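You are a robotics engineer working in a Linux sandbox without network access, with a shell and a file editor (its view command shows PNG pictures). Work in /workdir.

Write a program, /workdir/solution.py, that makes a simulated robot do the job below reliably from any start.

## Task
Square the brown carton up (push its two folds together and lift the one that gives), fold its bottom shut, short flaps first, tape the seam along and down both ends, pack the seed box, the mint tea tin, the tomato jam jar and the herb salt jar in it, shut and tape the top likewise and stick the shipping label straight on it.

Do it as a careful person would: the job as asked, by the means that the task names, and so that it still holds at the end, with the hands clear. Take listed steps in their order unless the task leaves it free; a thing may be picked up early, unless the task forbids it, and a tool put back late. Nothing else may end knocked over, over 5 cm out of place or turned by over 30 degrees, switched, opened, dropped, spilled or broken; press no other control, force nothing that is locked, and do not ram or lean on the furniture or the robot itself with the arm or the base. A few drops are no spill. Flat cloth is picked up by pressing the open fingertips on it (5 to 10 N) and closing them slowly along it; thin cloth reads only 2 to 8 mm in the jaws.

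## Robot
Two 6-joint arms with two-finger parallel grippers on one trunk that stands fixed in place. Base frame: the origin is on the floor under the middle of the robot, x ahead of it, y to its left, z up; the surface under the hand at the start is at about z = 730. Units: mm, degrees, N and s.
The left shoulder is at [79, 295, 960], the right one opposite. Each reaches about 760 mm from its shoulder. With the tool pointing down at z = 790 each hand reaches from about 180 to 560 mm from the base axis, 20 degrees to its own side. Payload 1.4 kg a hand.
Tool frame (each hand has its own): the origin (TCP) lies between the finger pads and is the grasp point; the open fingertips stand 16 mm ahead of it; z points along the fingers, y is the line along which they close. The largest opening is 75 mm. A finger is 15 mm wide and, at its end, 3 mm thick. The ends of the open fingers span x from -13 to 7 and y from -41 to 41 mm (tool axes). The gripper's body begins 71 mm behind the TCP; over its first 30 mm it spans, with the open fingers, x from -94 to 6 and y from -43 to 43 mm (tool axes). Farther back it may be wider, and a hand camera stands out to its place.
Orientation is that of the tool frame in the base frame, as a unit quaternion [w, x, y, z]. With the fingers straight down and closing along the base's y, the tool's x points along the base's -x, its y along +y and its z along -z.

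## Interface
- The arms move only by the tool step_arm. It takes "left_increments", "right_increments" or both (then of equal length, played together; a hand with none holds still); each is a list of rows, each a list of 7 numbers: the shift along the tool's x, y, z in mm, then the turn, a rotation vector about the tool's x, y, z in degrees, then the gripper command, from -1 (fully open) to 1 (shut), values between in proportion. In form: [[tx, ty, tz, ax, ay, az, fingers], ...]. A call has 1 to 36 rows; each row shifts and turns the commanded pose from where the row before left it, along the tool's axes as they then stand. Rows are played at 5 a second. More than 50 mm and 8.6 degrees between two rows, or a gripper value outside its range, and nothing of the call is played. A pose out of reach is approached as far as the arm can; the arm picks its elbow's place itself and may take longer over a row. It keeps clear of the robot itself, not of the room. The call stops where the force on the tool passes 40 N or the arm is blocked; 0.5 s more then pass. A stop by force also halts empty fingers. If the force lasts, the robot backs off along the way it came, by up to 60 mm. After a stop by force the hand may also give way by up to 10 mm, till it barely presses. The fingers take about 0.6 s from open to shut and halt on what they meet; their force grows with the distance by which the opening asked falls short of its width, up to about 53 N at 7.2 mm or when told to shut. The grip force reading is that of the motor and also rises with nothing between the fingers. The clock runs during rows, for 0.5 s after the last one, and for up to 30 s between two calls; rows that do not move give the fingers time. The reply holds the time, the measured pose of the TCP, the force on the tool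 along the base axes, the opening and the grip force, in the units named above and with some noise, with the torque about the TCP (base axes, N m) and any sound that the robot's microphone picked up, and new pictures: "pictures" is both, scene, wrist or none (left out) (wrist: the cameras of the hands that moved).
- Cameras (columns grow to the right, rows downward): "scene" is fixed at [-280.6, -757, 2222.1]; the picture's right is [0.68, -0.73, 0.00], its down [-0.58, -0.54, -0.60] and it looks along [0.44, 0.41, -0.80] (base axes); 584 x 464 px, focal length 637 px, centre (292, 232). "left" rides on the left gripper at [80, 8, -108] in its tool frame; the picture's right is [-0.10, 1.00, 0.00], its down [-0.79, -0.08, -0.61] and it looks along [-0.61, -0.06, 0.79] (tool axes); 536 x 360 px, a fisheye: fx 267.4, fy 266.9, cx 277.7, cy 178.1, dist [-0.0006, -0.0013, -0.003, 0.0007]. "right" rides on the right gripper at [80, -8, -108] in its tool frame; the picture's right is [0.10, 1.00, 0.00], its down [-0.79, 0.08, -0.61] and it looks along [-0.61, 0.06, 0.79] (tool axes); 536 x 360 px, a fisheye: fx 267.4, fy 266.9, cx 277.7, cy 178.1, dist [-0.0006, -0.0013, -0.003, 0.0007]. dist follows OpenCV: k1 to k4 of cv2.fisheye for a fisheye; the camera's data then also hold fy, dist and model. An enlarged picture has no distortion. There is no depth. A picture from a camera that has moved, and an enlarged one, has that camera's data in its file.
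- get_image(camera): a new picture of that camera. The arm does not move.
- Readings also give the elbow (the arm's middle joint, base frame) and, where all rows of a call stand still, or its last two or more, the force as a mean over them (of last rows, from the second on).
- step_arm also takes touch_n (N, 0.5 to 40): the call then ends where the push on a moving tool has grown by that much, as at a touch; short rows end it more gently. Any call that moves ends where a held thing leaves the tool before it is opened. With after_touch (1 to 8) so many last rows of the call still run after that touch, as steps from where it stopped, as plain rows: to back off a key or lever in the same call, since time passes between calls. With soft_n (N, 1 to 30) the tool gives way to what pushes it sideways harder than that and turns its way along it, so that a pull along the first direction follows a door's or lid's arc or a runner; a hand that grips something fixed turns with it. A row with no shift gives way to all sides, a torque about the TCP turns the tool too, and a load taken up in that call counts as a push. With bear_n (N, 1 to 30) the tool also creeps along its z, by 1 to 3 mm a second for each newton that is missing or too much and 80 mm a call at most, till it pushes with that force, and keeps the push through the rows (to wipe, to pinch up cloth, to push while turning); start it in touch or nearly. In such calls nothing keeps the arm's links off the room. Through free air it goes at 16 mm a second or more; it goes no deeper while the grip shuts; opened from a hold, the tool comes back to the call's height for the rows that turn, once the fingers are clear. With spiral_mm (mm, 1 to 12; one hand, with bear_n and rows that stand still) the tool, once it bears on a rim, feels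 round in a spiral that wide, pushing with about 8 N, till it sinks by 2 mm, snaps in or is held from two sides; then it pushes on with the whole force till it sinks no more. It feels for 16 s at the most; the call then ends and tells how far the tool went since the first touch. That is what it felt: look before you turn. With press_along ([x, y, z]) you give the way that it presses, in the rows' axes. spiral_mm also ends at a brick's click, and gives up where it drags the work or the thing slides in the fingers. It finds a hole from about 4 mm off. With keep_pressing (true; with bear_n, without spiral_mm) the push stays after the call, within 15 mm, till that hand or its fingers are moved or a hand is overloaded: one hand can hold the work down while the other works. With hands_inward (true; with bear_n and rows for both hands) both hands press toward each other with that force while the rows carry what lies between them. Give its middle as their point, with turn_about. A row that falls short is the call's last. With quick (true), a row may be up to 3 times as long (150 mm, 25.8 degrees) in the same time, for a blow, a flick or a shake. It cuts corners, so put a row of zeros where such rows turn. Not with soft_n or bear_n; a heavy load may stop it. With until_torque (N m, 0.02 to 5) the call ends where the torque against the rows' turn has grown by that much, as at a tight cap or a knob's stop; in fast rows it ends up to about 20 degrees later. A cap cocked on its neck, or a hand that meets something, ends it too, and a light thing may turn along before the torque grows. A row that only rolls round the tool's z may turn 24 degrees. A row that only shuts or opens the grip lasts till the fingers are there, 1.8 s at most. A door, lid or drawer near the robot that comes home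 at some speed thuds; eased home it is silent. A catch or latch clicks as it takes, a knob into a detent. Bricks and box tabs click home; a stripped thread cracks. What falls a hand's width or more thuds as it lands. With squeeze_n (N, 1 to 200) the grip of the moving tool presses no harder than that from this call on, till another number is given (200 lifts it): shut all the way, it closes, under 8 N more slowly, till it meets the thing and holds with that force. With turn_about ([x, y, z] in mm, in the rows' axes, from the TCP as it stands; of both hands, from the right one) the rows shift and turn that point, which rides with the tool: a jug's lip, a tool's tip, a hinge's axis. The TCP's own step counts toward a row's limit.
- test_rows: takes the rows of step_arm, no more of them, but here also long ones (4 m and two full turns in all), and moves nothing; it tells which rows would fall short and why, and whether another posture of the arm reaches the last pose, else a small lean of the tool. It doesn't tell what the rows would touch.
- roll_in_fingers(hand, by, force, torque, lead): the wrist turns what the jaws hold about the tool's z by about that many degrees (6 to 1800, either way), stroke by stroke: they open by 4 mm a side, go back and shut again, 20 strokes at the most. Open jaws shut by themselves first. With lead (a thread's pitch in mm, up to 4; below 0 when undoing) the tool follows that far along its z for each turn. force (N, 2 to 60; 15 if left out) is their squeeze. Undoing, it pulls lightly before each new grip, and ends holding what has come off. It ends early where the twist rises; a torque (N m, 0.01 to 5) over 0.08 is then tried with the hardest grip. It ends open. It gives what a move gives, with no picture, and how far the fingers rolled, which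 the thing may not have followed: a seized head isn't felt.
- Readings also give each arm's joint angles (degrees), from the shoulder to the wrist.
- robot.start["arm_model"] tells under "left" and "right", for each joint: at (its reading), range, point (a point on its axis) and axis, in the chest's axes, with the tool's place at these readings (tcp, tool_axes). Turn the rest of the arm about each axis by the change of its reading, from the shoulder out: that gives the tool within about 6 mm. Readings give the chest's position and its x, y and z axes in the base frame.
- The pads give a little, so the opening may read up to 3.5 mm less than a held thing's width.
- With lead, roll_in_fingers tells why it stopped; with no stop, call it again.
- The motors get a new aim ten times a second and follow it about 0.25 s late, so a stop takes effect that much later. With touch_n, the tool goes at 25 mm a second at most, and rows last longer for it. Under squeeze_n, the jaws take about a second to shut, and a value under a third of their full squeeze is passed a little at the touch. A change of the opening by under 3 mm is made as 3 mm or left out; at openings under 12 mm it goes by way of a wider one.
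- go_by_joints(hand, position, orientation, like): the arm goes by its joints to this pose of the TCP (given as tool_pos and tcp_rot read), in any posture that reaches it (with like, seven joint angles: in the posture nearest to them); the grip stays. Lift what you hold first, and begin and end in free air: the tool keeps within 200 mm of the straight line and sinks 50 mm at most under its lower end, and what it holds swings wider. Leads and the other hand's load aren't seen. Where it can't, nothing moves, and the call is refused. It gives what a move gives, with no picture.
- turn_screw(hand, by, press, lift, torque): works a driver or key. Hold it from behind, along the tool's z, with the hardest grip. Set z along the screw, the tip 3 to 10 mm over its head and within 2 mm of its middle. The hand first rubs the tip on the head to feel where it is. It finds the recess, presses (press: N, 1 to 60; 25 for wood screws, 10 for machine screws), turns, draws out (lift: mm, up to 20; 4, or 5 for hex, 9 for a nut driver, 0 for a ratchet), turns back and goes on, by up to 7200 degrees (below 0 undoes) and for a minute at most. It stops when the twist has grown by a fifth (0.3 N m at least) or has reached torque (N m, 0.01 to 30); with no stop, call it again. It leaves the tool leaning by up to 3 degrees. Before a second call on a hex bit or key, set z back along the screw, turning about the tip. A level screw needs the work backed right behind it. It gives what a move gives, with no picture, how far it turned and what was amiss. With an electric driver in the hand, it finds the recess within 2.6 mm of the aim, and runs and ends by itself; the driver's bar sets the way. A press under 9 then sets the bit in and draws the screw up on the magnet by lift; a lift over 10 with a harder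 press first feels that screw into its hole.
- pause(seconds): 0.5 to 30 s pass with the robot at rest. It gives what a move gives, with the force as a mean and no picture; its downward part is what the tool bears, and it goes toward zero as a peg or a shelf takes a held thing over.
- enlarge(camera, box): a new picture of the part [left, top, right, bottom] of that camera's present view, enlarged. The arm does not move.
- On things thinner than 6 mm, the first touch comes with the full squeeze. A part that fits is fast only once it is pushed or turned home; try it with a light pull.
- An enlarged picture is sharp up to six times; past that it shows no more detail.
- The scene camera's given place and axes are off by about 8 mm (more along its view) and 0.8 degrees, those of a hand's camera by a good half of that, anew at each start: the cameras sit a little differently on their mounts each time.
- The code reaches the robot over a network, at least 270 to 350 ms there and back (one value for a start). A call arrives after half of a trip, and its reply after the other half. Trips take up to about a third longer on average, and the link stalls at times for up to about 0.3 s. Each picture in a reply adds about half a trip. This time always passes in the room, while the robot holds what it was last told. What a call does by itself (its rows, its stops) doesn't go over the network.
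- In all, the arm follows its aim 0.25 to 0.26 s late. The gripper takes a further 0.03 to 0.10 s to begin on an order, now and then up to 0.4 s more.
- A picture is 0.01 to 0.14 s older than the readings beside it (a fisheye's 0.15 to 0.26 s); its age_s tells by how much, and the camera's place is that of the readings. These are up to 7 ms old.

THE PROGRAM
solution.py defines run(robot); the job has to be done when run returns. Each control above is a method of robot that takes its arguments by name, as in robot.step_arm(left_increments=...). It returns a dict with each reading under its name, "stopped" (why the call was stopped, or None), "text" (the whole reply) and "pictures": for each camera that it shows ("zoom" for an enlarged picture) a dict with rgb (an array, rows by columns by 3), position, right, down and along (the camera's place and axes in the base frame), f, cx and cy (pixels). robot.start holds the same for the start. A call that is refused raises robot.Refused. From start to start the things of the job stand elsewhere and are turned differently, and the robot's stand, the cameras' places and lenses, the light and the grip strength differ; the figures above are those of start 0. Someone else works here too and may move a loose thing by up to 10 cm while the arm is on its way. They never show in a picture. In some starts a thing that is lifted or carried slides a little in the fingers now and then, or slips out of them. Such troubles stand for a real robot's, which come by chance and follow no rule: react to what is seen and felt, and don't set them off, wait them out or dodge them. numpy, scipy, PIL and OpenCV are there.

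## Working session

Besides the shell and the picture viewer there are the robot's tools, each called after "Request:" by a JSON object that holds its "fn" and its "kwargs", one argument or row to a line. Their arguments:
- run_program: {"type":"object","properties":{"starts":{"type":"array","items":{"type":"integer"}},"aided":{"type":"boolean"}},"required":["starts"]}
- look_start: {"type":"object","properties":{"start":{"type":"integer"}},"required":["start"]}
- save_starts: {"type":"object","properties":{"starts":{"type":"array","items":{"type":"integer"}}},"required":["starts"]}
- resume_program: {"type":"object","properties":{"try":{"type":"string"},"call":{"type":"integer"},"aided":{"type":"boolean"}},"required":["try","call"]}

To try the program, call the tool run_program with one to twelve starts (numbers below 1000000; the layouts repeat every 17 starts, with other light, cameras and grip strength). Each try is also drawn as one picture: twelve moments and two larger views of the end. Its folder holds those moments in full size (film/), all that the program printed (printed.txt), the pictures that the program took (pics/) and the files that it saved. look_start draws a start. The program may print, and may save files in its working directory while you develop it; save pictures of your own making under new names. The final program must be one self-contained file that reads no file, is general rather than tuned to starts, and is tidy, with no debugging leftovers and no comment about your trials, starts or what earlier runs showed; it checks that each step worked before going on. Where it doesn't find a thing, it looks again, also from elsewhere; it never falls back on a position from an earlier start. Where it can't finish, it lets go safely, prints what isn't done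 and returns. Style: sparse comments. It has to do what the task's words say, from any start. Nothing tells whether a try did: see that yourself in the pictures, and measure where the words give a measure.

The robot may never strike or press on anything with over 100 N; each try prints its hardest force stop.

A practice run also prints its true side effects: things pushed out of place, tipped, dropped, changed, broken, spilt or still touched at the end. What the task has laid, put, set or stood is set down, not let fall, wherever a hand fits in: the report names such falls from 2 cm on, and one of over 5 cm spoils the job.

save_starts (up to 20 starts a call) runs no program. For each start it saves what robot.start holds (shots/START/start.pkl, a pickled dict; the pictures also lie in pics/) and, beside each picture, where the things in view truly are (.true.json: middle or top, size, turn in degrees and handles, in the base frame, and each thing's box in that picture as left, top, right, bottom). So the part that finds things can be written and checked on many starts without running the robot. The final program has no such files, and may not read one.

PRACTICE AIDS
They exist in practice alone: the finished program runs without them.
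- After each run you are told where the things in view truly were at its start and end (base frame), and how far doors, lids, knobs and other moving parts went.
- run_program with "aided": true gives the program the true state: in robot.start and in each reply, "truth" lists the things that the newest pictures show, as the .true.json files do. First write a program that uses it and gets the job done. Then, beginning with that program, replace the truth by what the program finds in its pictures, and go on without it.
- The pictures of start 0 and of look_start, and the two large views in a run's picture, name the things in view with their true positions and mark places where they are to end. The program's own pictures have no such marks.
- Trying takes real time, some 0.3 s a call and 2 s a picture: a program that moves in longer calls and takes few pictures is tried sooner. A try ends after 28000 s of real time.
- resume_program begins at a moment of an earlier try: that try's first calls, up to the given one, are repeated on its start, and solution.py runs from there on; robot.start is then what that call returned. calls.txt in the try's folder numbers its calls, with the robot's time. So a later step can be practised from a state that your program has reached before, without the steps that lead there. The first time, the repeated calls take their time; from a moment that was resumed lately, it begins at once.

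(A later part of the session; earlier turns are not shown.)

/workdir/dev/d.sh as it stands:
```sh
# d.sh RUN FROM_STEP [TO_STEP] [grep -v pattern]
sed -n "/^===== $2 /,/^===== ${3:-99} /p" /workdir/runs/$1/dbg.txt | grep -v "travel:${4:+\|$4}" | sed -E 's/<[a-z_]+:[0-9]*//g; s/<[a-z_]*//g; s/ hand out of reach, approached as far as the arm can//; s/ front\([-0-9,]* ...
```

View /tmp/v.png

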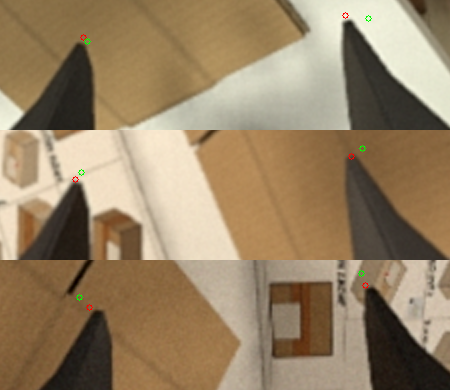

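```bash
cd /workdir; W=150 sh dev/d.sh 063_start13 4 9 'fit \|hold_sides\|option\|take_gun\|lay_gun' | head -120 | cut -c1-130
```

```text
===== 4 tape the bottom call 213
place_for (440,-135,36)
  219 t645 settle:1693 L(370,-39,882) f(-6,6,4) w0 R(519,-223,881) f(5,-7,3) w0 
  220 t647 settle:1694 L(354,-8,885) f(1,-3,-0) w0 R(542,-255,888) f(-5,2,-1) w0 
BOX (433,-143,36,90,45,88,52,88) true (433,-149,861) yaw35 sq90 (50,5,44,2,87,1,87,1)
place_for (433,-143,36)
NOTE gun (349,-516,23) 0.61 true (345,-527,759) 112
  231 t673 fetch_gun:1803 R(324,-553,791) f(0,0,-6) w22 
  235 t691 lay_tape:1831 L(391,-91,942) f(0,-1,6) w75 
  236 t694 lay_tape:1832 L(390,-89,912) f(-1,1,20) w39 
  237 t696 lay_tape:1833 R(609,-352,1013) f(0,-1,-2) w22 
        roller (2,-151,-51)
  238 t699 lay_tape:1834 R(594,-332,1011) f(4,-4,-4) w22 heard: rip
        roller (2,-121,-47)
  239 t702 lay_tape:1836 R(579,-312,1068) f(0,0,-7) w22 heard: rip
        roller (-7,-98,9)
  240 t706 lay_tape:1837 R(553,-281,1093) f(3,-1,-4) w22 
        roller (-8,-122,-3)
  241 t712 lay_tape:1838 R(473,-171,1109) f(2,-1,2) w22 heard: rip, rip
        roller (-6,-37,3)
  242 t714 lay_tape:1839 L(396,-94,966) f(-3,3,-1) w40 
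  243 t718 lay_tape:1840 L(435,-47,953) f(-0,-1,0) w0 
  244 t720 lay_tape:1841 L(430,-50,916) f(4,0,3) w0 
  245 t722 lay_tape:1842 L(432,-49,913) f(3,-1,11) w0 
  246 t729 lay_tape:1843 R(325,37,1070) f(0,-2,1) w22 heard: rip, rip, rip, rip, rip
        roller (0,86,8)
  247 t732 lay_tape:1846 R(298,72,1061) f(-1,-3,-5) w22 heard: rip
        roller (-2,129,-1)
  248 t734 lay_tape:1849 R(299,73,1040) f(-3,3,-2) w22 
        roller (-1,123,-15)
  249 t737 lay_tape:1850 R(299,74,1010) f(-3,3,-2) w22 heard: rip, rip
        roller (-0,122,-44)
  250 t739 lay_tape:1852 R(299,73,996) f(-3,4,-2) w22 
        roller (-1,122,-58)
  251 t742 lay_tape:1854 R(323,41,1026) f(-3,7,-5) w22 heard: snap
        roller (1,120,-57)
  252 t746 lay_tape:1857 R(340,14,1147) f(-0,1,-6) w22 
        roller (3,159,41)
  253 t751 lay_tape:1858 R(613,-361,1136) f(-5,2,-6) w22 L(435,-49,985) f(-5,2,-1) w0 
        roller (3,-192,51)
NOTE gun (349,-516,23) 1.00 true (349,-530,759) 112
BOX (435,-144,36,89,90,90,88,90) true (436,-152,861) yaw35 sq90 (90,6,90,2,90,1,90,1)
      pic 267 end left
      pic 269 end right
===== 5 turn the carton upright call 268
place_for (425,-150,16)
  274 t806 settle:1693 L(395,-34,881) f(-3,7,2) w0 R(467,-257,882) f(1,-7,1) w0 
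  275 t809 settle:1694 L(388,0,883) f(2,-1,-1) w0 R(479,-298,887) f(-3,2,-1) w0 
BOX (426,-150,16,89,88,90,88,90) true (426,-157,861) yaw16 sq90 (90,5,90,2,90,1,90,2)
place_for (426,-150,16)
  285 t831 turn_over:1707 L(348,-49,854) f(-2,7,0) w0 R(422,-272,855) f(1,-7,1) w0 
  286 t835 turn_over:1708 L(391,-35,928) f(-2,7,-3) w0 R(463,-258,932) f(-1,-6,-1) w0 
  287 t838 turn_over:1709 L(388,-35,865) f(-2,6,1) w0 R(463,-257,868) f(1,-6,0) w0 
  288 t842 turn_over:1710 L(370,-38,815) f(-1,1,1) w0 R(447,-272,817) f(2,-2,-1) w0 
  289 t844 turn_over:1707 L(371,-43,819) f(-4,9,1) w0 R(444,-265,819) f(3,-8,1) w0 
  290 t847 turn_over:1708 L(396,-33,872) f(-2,7,-3) w0 R(468,-256,874) f(2,-7,-2) w0 
  291 t849 turn_over:1709 L(391,-34,827) f(-1,6,1) w0 R(469,-256,831) f(2,-6,1) w0 
  292 t853 turn_over:1710 L(384,12,894) f(-1,-1,-1) w0 R(485,-309,895) f(0,0,-2) w0 
BOX (427,-148,18,90,6,3,3,2) true (428,-156,782) yaw17 sq90 (90,5,90,2,90,1,90,1)
===== 6 pack the items call 298
place_for (425,-225,8)
  304 t885 settle:1693 L(406,-110,806) f(-2,7,1) w0 R(453,-338,805) f(1,-6,1) w0 
  305 t888 settle:1694 L(406,-70,804) f(2,-2,-2) w0 R(461,-379,811) f(-3,3,0) w0 
BOX (424,-226,10,90,8,4,3,2) true (424,-234,782) yaw9 sq90 (90,5,90,2,90,1,90,1)
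place_for (424,-226,10)
NOTE seed box (253,261,110) 0.69 true (259,257,745) -69
  312 t908 transfer:1383 L(248,261,736) f(0,0,1) w68 
  313 t910 transfer:1384 L(247,260,735) f(1,-0,0) w46 
  314 t913 transfer:1389 L(252,259,811) f(-0,0,-2) w46 
  316 t922 transfer:1392 L(216,-20,808) f(-0,1,1) w46 left: row 2 (row 2: the arm would meet
  317 t923 transfer:1393 L(217,-20,808) f(-0,1,0) w46 left: row 1 (row 1: the arm would meet
  318 t925 transfer:1400 L(216,-19,806) f(0,-1,0) w55 
  319 t926 transfer:1404 L(216,-19,805) f(0,-1,0) w55 left: row 1 (row 1: the arm would meet
TRANSFER True seed box left ease6.5 0 (254,262,381) (221,-20,-108)
NOTE seed box (217,-23,-376) 0.65 true (219,-29,745) 164
  323 t941 transfer:1383 R(223,-29,732) f(-1,-1,7) w68 
  324 t943 transfer:1384 R(219,-28,731) f(-1,-0,8) w46 
  325 t946 transfer:1389 R(225,-23,804) f(-0,1,-2) w46 
  327 t955 transfer:1392 R(439,-226,762) f(-0,1,1) w46 
  328 t957 transfer:1393 R(462,-219,749) f(-0,-0,4) w46 
  329 t959 transfer:1400 R(463,-219,749) f(-1,-0,4) w55 
  330 t963 transfer:1404 R(439,-225,931) f(1,0,-1) w55 
TRANSFER True seed box right ease3.3 0 (221,-20,-288) (432,-225,110)
  331 t966 shove:1485 R(400,-230,794) f(3,-3,24) w0 
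      pic 332 (395,-237,810) yaw11 sq90 (90,66,90,-7,90,1,90,1)
!! stopped in row 3 (right hand): the force on the tool passed its limit at 56 N (the readings are from after the stop); the comma
  333 t968 shove:1486 R(404,-229,793) f(2,-1,15) w0 
      pic 334 (398,-236,808) yaw11 sq90 (90,68,90,-1,90,1,90,1)
Traceback (most recent call last):
  File "solution.py", line 2055, in develop
    step()
    ~~~~^^
  File "solution.py", line 1941, in >
    ('pack the items', lambda: (self.settle(PACKING, OPEN), self.pack())),
                                                            ~~~~~~~~~^^
  File "solution.py", line 1503, in pack
    self.shove(name)
    ~~~~~~~~~~^^^^^^
  File "solution.py", line 1486, in shove
    self.move(right=down(-36, 0), mm=12, hold=1)
    ~~~~~~~~~^^^^^^^^^^^^^^^^^^^^^^^^^^^^^^^^^^^
  File "solution.py", line 371, in move
    self.play({h: p + p[-1:] * hold for h, p in paths.items()}, openings)
    ~~~~~~~~~^^^^^^^^^^^^^^^^^^^^^^^^^^^^^^^^^^^^^^^^^^^^^^^^^^^^^^^^^^^^
  File "solution.py", line 2005, in wrapped
    try: r = f(*a, **k)
             ~^^^^^^^^^
  File "solution.py", line 354, in play
    raise (Slipped if 'left the tool' in stopped else Trouble)(stopped)
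>.Trouble: stopped in row 3 (right hand): the force on the tool passed its limit at 56 N (the readings are from after the stop); t
```

```bash
cd /workdir; ls; ls src dev; wc -l src/*
```

```text
dev
pics
runs
shots
solution.py
src
start0
dev:
bot0.py
build.sh
calib_study.py
calib_study2.py
cam0.py
d.sh
dry.py
dryrun.py
exp.py
kin.py
layouts.py
lib0.py
mk.sh
off.py
par.sh
pl1.py
rep.py
sheet.py
sub.py
t_flip057.py
t_label059.py
t_tape056.py
tips_study.py
v
v.py
wrap.py

src:
a_geom.py
b_arm.py
c_vision.py
d_shapes.py
e_look.py
f_poses.py
g_plan.py
h_items.py
i_carton.py
j_tape.py
k_job.py
  163 src/a_geom.py
  272 src/b_arm.py
  278 src/c_vision.py
   79 src/d_shapes.py
  215 src/e_look.py
  164 src/f_poses.py
  111 src/g_plan.py
  223 src/h_items.py
  209 src/i_carton.py
  164 src/j_tape.py
   80 src/k_job.py
 1958 total
```

```bash
cd /workdir; cat src/a_geom.py src/b_arm.py
```

```text
"""Build a carton, pack it, seal it and label it. Units: mm, degrees, N."""
import itertools
from collections import namedtuple
from functools import cached_property

import cv2
import numpy as np
from scipy.optimize import least_squares

X, Y, Z = np.eye(3)
TABLE = 730.0


class Trouble(Exception):
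    """A step did not work."""


class Slipped(Trouble):
    """The held thing left the fingers."""


# ---------------------------------------------------------------- geometry

def vec(*a):
    return np.array(a, float)


def unit(v):
    v = np.asarray(v, float)
    return v / np.maximum(np.linalg.norm(v, axis=-1, keepdims=True), 1e-9)


def cos(deg):
    return np.cos(np.radians(deg))


def sin(deg):
    return np.sin(np.radians(deg))


def wrap(deg, period=360):
    return (deg + period / 2) % period - period / 2


def spin(v):
    return cv2.Rodrigues(np.radians(np.asarray(v, float)))[0]


def rot(axis, deg):
    return spin(np.asarray(axis) * float(deg))


def rotvec(R):
    return np.degrees(cv2.Rodrigues(np.ascontiguousarray(R))[0].ravel())


def axes(z, x):
    z = unit(z)
    x = unit(x - z * (z @ x))
    return np.column_stack([x, np.cross(z, x), z])


def pose(p=(0, 0, 0), R=None):
    T = np.eye(4)
    T[:3, 3] = p
    if R is not None:
        T[:3, :3] = R
    return T


def frame(x, y, yaw, z=TABLE):
    return pose((x, y, z), rot(Z, yaw))


def planar(T):
    return vec(T[0, 3], T[1, 3], np.degrees(np.arctan2(T[1, 0], T[0, 0])))


def inv(T):
    return pose(-T[:3, :3].T @ T[:3, 3], T[:3, :3].T)


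def apply(T, p):
    return np.asarray(p, float) @ T[:3, :3].T + T[:3, 3]


def shifted(T, d):
    return pose(T[:3, 3] + d, T[:3, :3])


def blend(A, B, t):
    return pose(A[:3, 3] + t * (B[:3, 3] - A[:3, 3]), A[:3, :3] @ spin(t * rotvec(A[:3, :3].T @ B[:3, :3])))


def gap(A, B):
    return np.linalg.norm(A[:3, 3] - B[:3, 3]), np.linalg.norm(rotvec(A[:3, :3].T @ B[:3, :3]))


def pointing(azimuth, tilt, roll=0):
    """Tool axes: tilted from straight down towards the azimuth, with the camera underneath at roll 0."""
    return rot(Z, azimuth) @ rot(Y, 180 - tilt) @ rot(Z, roll)


DOWN = pointing(0, 0)


class Part:
    """A convex prism: a counter-clockwise outline in the xy plane of T, from z0 to z1."""

    def __init__(self, outline, z0, z1, colour, T=None):
        self.outline, self.z0, self.z1, self.colour = np.asarray(outline, float), z0, z1, colour
        self.T = pose() if T is None else T

    def moved(self, T):
        return Part(self.outline, self.z0, self.z1, self.colour, T @ self.T)

    def corners(self):
        return apply(self.T, [(x, y, z) for z in (self.z0, self.z1) for x, y in self.outline])

    @cached_property
    def planes(self):
        along = unit(np.roll(self.outline, -1, 0) - self.outline)
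        out = np.c_[along[:, 1], -along[:, 0]]
        normals = np.vstack([np.c_[out, np.zeros(len(out))], -Z, Z]) @ self.T[:3, :3].T
        return normals, np.r_[(out * self.outline).sum(1), -self.z0, self.z1] + normals @ self.T[:3, 3]

    def distance(self, points):
        normals, offsets = self.planes
        d = points @ normals.T - offsets
        side, end = d[:, :-2].max(1), d[:, -2:].max(1)
        return np.where((side > 0) & (end > 0), np.hypot(side, end), np.maximum(side, end))

    def blocks(self, eye, points):
        """Which of the segments from the eye to the points pass through the part."""
        normals, offsets = self.planes
        slope = (points - eye) @ normals.T
        t = (offsets - normals @ eye) / np.where(abs(slope) < 1e-9, 1e-9, slope)
        enter = np.where(slope < 0, t, 0).max(1)
        return enter < np.where(slope >= 0, t, 1).min(1).clip(max=1)


def block(xs, ys, zs, colour=None, T=None):
    (x0, x1), (y0, y1) = sorted(xs), sorted(ys)
    return Part([(x0, y0), (x1, y0), (x1, y1), (x0, y1)], *sorted(zs), colour, T)


def cylinder(radius, zs, colour, centre=(0, 0)):
    a = np.arange(0, 360, 15)
    return Part(np.c_[cos(a), sin(a)] * radius * 1.005 + centre, *zs, colour)


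def placed(parts, T):
    return [p.moved(T) for p in parts]


def corners_of(parts):
    return np.vstack([p.corners() for p in parts])


def grid(xs, ys, zs=(TABLE,)):
    return np.array(list(itertools.product(xs, ys, zs)), float)


# ---------------------------------------------------------------- arms

SIDE = {'left': 1.0, 'right': -1.0}
OTHER = {'left': 'right', 'right': 'left'}
Q_LOW, Q_HIGH = vec(-148, -88, 2, -88, 2, -118), vec(173, 118, 175, 88, 178, 118)
JOINT_STIFFNESS = vec(250, 400, 250, 20, 15, 9)  # N m per radian
FRICTION = vec(0.1, 0.22, 0.2, 0.5, 0.55, 0.55)  # degrees by which the joints stay behind
SAG = vec(0, 2.1, 0, 3.9, 13, 0)  # degrees that the readings miss, per metre of the hand's lever
TIP = vec(0, 0, 16)
BODY = [block((-200, 130), (-440, 440), (600, 860)), block((-105, -25), (-40, 40), (865, 1800))]

# A tool pose, and the force that the tool is to exert at one of its points.
Aim = namedtuple('Aim', 'T force at', defaults=((0, 0, 0), (0, 0, 0)))


def touch(F, place, R, point=TIP, force=(0, 0, 0)):
    """Bring a point of the tool to a place; place, tool axes and force are given in the frame F."""
    return Aim(F @ pose(vec(*place) - R @ point, R), F[:3, :3] @ force, point)


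def beads(a, b, radius):
    n = int(np.linalg.norm(np.subtract(b, a)) / radius) + 2
    return np.c_[np.linspace(a, b, n), np.full(n, radius)]


def balls_at(T, balls):
    return np.c_[apply(T, balls[:, :3]), balls[:, 3]]


EMPTY = np.zeros((0, 4))
FINGER = np.array([(3, 12, 4), (-4, 12, 4), (1, 2, 6), (-10, 0, 5), (-1, -12, 8), (-18, -12, 7), (-3, -30, 11),
                   (-22, -28, 10), (-38, -30, 8), (-6, -52, 13), (-30, -50, 13), (-55, -50, 12), (-84, -58, 11)], float)
PALM = np.vstack([beads((-8, y, -77), (-80, y, -77), 16) for y in (-29, 0, 29)]
                 + [beads((-44, 0, -100), (-44, 0, -166), 31), beads((-10, 0, -137), (70, 0, -128), 9), [(87, 0, -120, 19)]])


def hand_balls(opening):
    x, z, r = FINGER.T
    return np.vstack([np.c_[x, s * (opening / 2 + 0.8 * r), z, r] for s in (1, -1)] + [PALM])


class Arm:
    def __init__(self, name):
        self.name, s = name, SIDE[name]
        self.base = pose((60, 300 * s, 919))
        self.points = np.array([(60, 0, 919), (80, 0, 960), (80, 0, 1224), (325, 0, 1284), (399, 0, 1284), (434, 0, 1284)]) + 300 * s * Y
        self.joint_axes = [-s * Z, Y, Y, Y, s * Z, -s * X]
        self.tool = pose((565.3, 300 * s, 1240), axes(X, -Z))
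        self.mount, self.cmd, self.read = pose(), None, None
        self.set_errors(np.zeros(18))
        self.opening, self.last_stop, self.slack = 75.0, np.zeros(6), np.zeros(6)
        self.release()

    def release(self):
        self.load, self.carried = [], EMPTY

    def set_errors(self, e):
        """How the true arm differs from its readings: at the base, in the joints and at the camera."""
        self.errors = np.array(e)
        self.base_error = self.base @ pose(e[:3], spin(e[3:6] - Y)) @ inv(self.base)
        self.joint_error = self.errors[6:12]
        self.camera = shifted(self.mount, e[12:15]) @ pose(R=spin(e[15:18]))

    def chain(self, q):
        R, p, joints = np.eye(3), np.zeros(3), []
        for point, axis, angle in zip(self.points, self.joint_axes, q - vec(0, 0, 90, 0, 90, 0)):
            pivot = R @ point + p
            joints.append((pivot, R @ axis))
            R = R @ rot(axis, angle)
            p = pivot - R @ point
        return pose(p, R) @ self.tool, joints

    def solve(self, T):
        """Joint angles for a pose as read, and how many degrees they keep from the limits."""
        s, x, z = SIDE[self.name], T[:3, 0], T[:3, 2]
        w = T[:3, 3] - 166.3 * z - 44 * x - vec(60, 300 * s, 960)
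        azimuth = np.arctan2(w[1], w[0])
        out, across = vec(np.cos(azimuth), np.sin(azimuth), 0), vec(-np.sin(azimuth), np.cos(azimuth), 0)
        pitch = np.arctan2(-z[2], z @ out)
        pitch += 2 * np.pi * (pitch < -0.75 * np.pi)
        ahead, under = out * np.cos(pitch) - Z * np.sin(pitch), -out * np.sin(pitch) - Z * np.cos(pitch)
        yaw = np.arcsin(np.clip(z @ across, -1, 1))
        roll = np.arctan2(-under @ T[:3, 1], under @ x)
        r, h = (w - 74 * ahead) @ out - 20, (w - 74 * ahead)[2]
        reach = np.hypot(r, h)
        bend = np.arccos(np.clip((reach ** 2 - 264 ** 2 - 252.24 ** 2) / (2 * 264 * 252.24), -1, 1))
        shoulder = np.arctan2(r, h) - np.arctan2(252.24 * np.sin(bend), 264 + 252.24 * np.cos(bend))
        q = np.degrees([-s * azimuth, shoulder, bend, pitch - shoulder - bend, s * yaw, -s * roll]) + vec(0, 0, 13.76, 76.24, 90, 0)
        return q, min((q - Q_LOW).min(), (Q_HIGH - q).min(), (516 - reach) / 2)

    def torques(self, q, loads):
        T, joints = self.chain(q)
        pivots, directions = map(np.array, zip(*joints))
        return sum((np.cross(apply(T, at) - pivots, f) * directions).sum(1) for f, at in loads) / 1000

    def sag(self, q):
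        return SAG * self.torques(q, [(-Z, (-44, 0, -110))])

    def true(self, q, sag=None):
        return self.base_error @ self.chain(q + self.joint_error + (self.sag(q) if sag is None else sag))[0]

    def now(self):
        return self.true(self.solve(self.read)[0])

    def joints_for(self, aim):
        """Joint angles to command so that the soft joints end at the aim, and their margin."""
        aim = aim if isinstance(aim, Aim) else Aim(aim)
        q, margin = self.solve(inv(self.base_error) @ aim.T)
        loads = [(f, at) for f, at in self.load + [aim[1:]] if any(f)]
        q = q - self.joint_error - self.sag(q) + (np.degrees(self.torques(q, loads) / JOINT_STIFFNESS) if loads else 0)
        return q, min(margin + 2, (q - Q_LOW).min(), (Q_HIGH - q).min()) if q[2] > 30 else min(margin, 2)

    def lead(self, q):
        """By how much to aim beyond the next stop q, to make up for friction."""
        self.slack, self.last_stop = np.clip(self.slack + q - self.last_stop, -FRICTION, FRICTION), q
        return self.slack

    def command(self, aim):
        unloaded = self.joints_for(aim.T if isinstance(aim, Aim) else aim)[0]
        return self.chain(self.joints_for(aim)[0] + self.lead(unloaded))[0]

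    def balls(self, q, opening=None, carried=None):
        """Spheres (x, y, z, radius) that fill the arm, the hand and what it carries."""
        T, joints = self.true(q), self.chain(q + self.joint_error)[1]
        p = [pivot for pivot, _ in joints]
        knee = p[3] - 215 * rot(joints[2][1], 13.76) @ unit(p[3] - p[2])
        hand = np.vstack([hand_balls(self.opening if opening is None else opening), self.carried if carried is None else carried])
        return np.vstack([beads(p[1] + 0.3 * (p[2] - p[1]), p[2], 40), beads(p[2], knee, 45), beads(knee, p[3], 38),
                          beads(p[3], p[4], 40), beads(p[4] - 30 * joints[4][1], p[4] + 30 * joints[4][1], 34),
                          balls_at(T, hand)])

    def balls_now(self):
        return self.balls(self.solve(self.read)[0])


def clearance(balls, parts):
    return min([(p.distance(balls[:, :3]) - balls[:, 3]).min() for p in parts], default=999)


def spacing(a, b):
    d2 = (a[:, :3] ** 2).sum(1)[:, None] + (b[:, :3] ** 2).sum(1) - 2 * a[:, :3] @ b[:, :3].T
    return (np.sqrt(d2.clip(0)) - a[:, 3:] - b[:, 3]).min()


class Motion:
    """Moves the arms in true coordinates and keeps track of what stands on the table."""

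    def __init__(self, robot):
        self.robot, self.heard, self.things = robot, [], {}
        self.arms = {h: Arm(h) for h in SIDE}
        self.left, self.right = self.arms.values()
        self.take(robot.start)
        for arm in self.arms.values():
            arm.cmd = arm.read

    def take(self, reply):
        self.reply = reply
        for h, arm in self.arms.items():
            w, *v = reply[h + '_tcp_rot']
            arm.read = pose(reply[h + '_tool_pos'], rot(unit(v), 2 * np.degrees(np.arctan2(np.linalg.norm(v), w))))
        for line in reply['text'].splitlines():
            if line.startswith('heard:'):
                self.heard += [sound.strip() for sound in line[6:].split(',')]

    def width(self, hand):
        return self.reply[hand + '_width']

    def force(self, hand):
        return vec(*self.reply.get(hand + '_mean force', self.reply[hand + '_force']))

    def play(self, paths, openings=None, **options):
        """Play commanded poses, one a row."""
        count = max(map(len, paths.values()))
        for first in range(0, count, 36):
            rows = {h: [] for h in paths}
            for h, i in itertools.product(paths, range(first, min(first + 36, count))):
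                arm, T = self.arms[h], paths[h][min(i, len(paths[h]) - 1)]
                if openings and h in openings:
                    arm.opening = openings[h][min(i, len(openings[h]) - 1)]
                mm, deg = gap(arm.cmd, T)
                T = blend(arm.cmd, T, min(1, 49 / max(mm, 1), 8.5 / max(deg, 1)))
                step, arm.cmd = inv(arm.cmd) @ T, T
                rows[h].append([*step[:3, 3].tolist(), *rotvec(step[:3, :3]).tolist(), float(1 - arm.opening / 37.5)])
            self.take(self.robot.step_arm(**{h + '_increments': r for h, r in rows.items()}, **options))
            stopped, text = self.reply['stopped'], self.reply['text']
            if stopped or 'out of reach' in text or 'would meet' in text:
                for h in paths:
                    if stopped or any(line.startswith(h) and 'short by' in line for line in text.splitlines()):
                        self.arms[h].cmd = self.arms[h].read
                if stopped:
                    raise (Slipped if 'left the tool' in stopped else Trouble)(stopped)

    def tip(self, hand, point=TIP):
        return apply(self.arms[hand].now(), point)

    def move(self, mm=25, deg=6, hold=0, openings=None, **goals):
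        """Go through the aims on straight lines, both hands in step."""
        if not goals:
            return
        goals = {h: g if isinstance(g, list) else [g] for h, g in goals.items()}
        paths, now = {h: [] for h in goals}, {h: self.arms[h].cmd for h in goals}
        for k in range(max(map(len, goals.values()))):
            to = {h: self.arms[h].command(g[min(k, len(g) - 1)]) for h, g in goals.items()}
            n = int(np.ceil(max(max(np.divide(gap(now[h], to[h]), (mm, deg))) for h in goals) + 0.01))
            for h in goals:
                paths[h] += [blend(now[h], to[h], (i + 1) / n) for i in range(n)]
            now = to
        self.play({h: p + p[-1:] * hold for h, p in paths.items()}, openings)

    def jaws(self, hand, *openings, hold=3, **options):
        self.play({hand: [self.arms[hand].cmd] * (len(openings) + hold)}, {hand: openings}, **options)

    def rest(self, seconds):
        self.take(self.robot.pause(seconds=seconds))

    def rise(self, *hands, by=60, mm=20):
        self.move(mm=mm, **{h: shifted(self.arms[h].now(), by * Z) for h in hands})

    def obstacles(self, *but):
        return [p for name, parts in self.things.items() if name not in but for p in parts]

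    def room(self, hand, q, parts, other=None, opening=None):
        """The least distance of an arm at these angles from the table, the robot and the parts."""
        balls = self.arms[hand].balls(q, opening)
        least = min((balls[:, 2] - balls[:, 3]).min() - TABLE, clearance(balls, parts + BODY))
        return least if other is None else min(least, spacing(balls, other))

    def travel(self, hand, goal, opening=None, hold=0, speed=1.0):
        """Go to the aim in joint space, over or round whatever is in the way."""
        arm = self.arms[hand]
        arm.opening = arm.opening if opening is None else opening
        parts, other = self.obstacles(), self.arms[OTHER[hand]].balls_now()
        start, end = arm.solve(arm.cmd)[0], arm.joints_for(goal)[0]
        room = lambda q: self.room(hand, q, parts, other)
        need = min(25, room(start) - 3, room(end) - 3)

        def between(a, b, step):
            return list(np.linspace(a, b, int(abs(b - a).max() / step) + 2)[1:])

        def raised(q, up, back):
            T = shifted(arm.true(q), up * Z + back * unit((arm.base[:3, 3] - arm.true(q)[:3, 3]) * (1, 1, 0)))
            return np.clip(arm.joints_for(T)[0], Q_LOW + 3, Q_HIGH - 3)

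        def routes():
            yield []
            for up, back in ((50, 0), (100, 20), (170, 60), (60, 100), (240, 120)):
                a, b = raised(start, up, back), raised(end, up, back)
                yield from ([raised((start + end) / 2, up, back)], [a], [b], [a, b])
            for turn, up in itertools.product((start[0], end[0], 0, -25), (0, 100)):
                home = vec(turn, -15, 90, 70, 90, (start[5] + end[5]) / 2)
                yield [raised(start, up, 0), home, raised(end, up, 0)]

        best = -np.inf, None
        for via in routes():
            stops, least = [start, *via, end], np.inf
            for q in (q for a, b in zip(stops, stops[1:]) for q in between(a, b, 4)):
                least = min(least, room(q))
                if least < best[0]:
                    break
            best = max(best, (least, stops), key=lambda r: r[0])
            if least >= need:
                break
        if best[0] < min(need, 0) - 10:
            raise Trouble(f'the {hand} arm has no free way')
        stops = [start] + [q + arm.lead(q) for q in best[1][1:]]
        dense = [arm.chain(q)[0] for a, b in zip(stops, stops[1:]) for q in between(a, b, 0.5)]
        length = np.cumsum([max(np.divide(gap(A, B), (40 * speed, 7.5 * speed))) for A, B in zip([arm.cmd] + dense, dense)])
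        t = np.linspace(0, 1, int(length[-1] * 1.2) + 3)[1:]
        rows = np.searchsorted(length, length[-1] * (t - 0.35 * sin(360 * t) / np.pi / 2)).clip(max=len(dense) - 1)
        self.play({hand: [dense[i] for i in rows[:-1]] + dense[-1:] * (hold + 1)})
```

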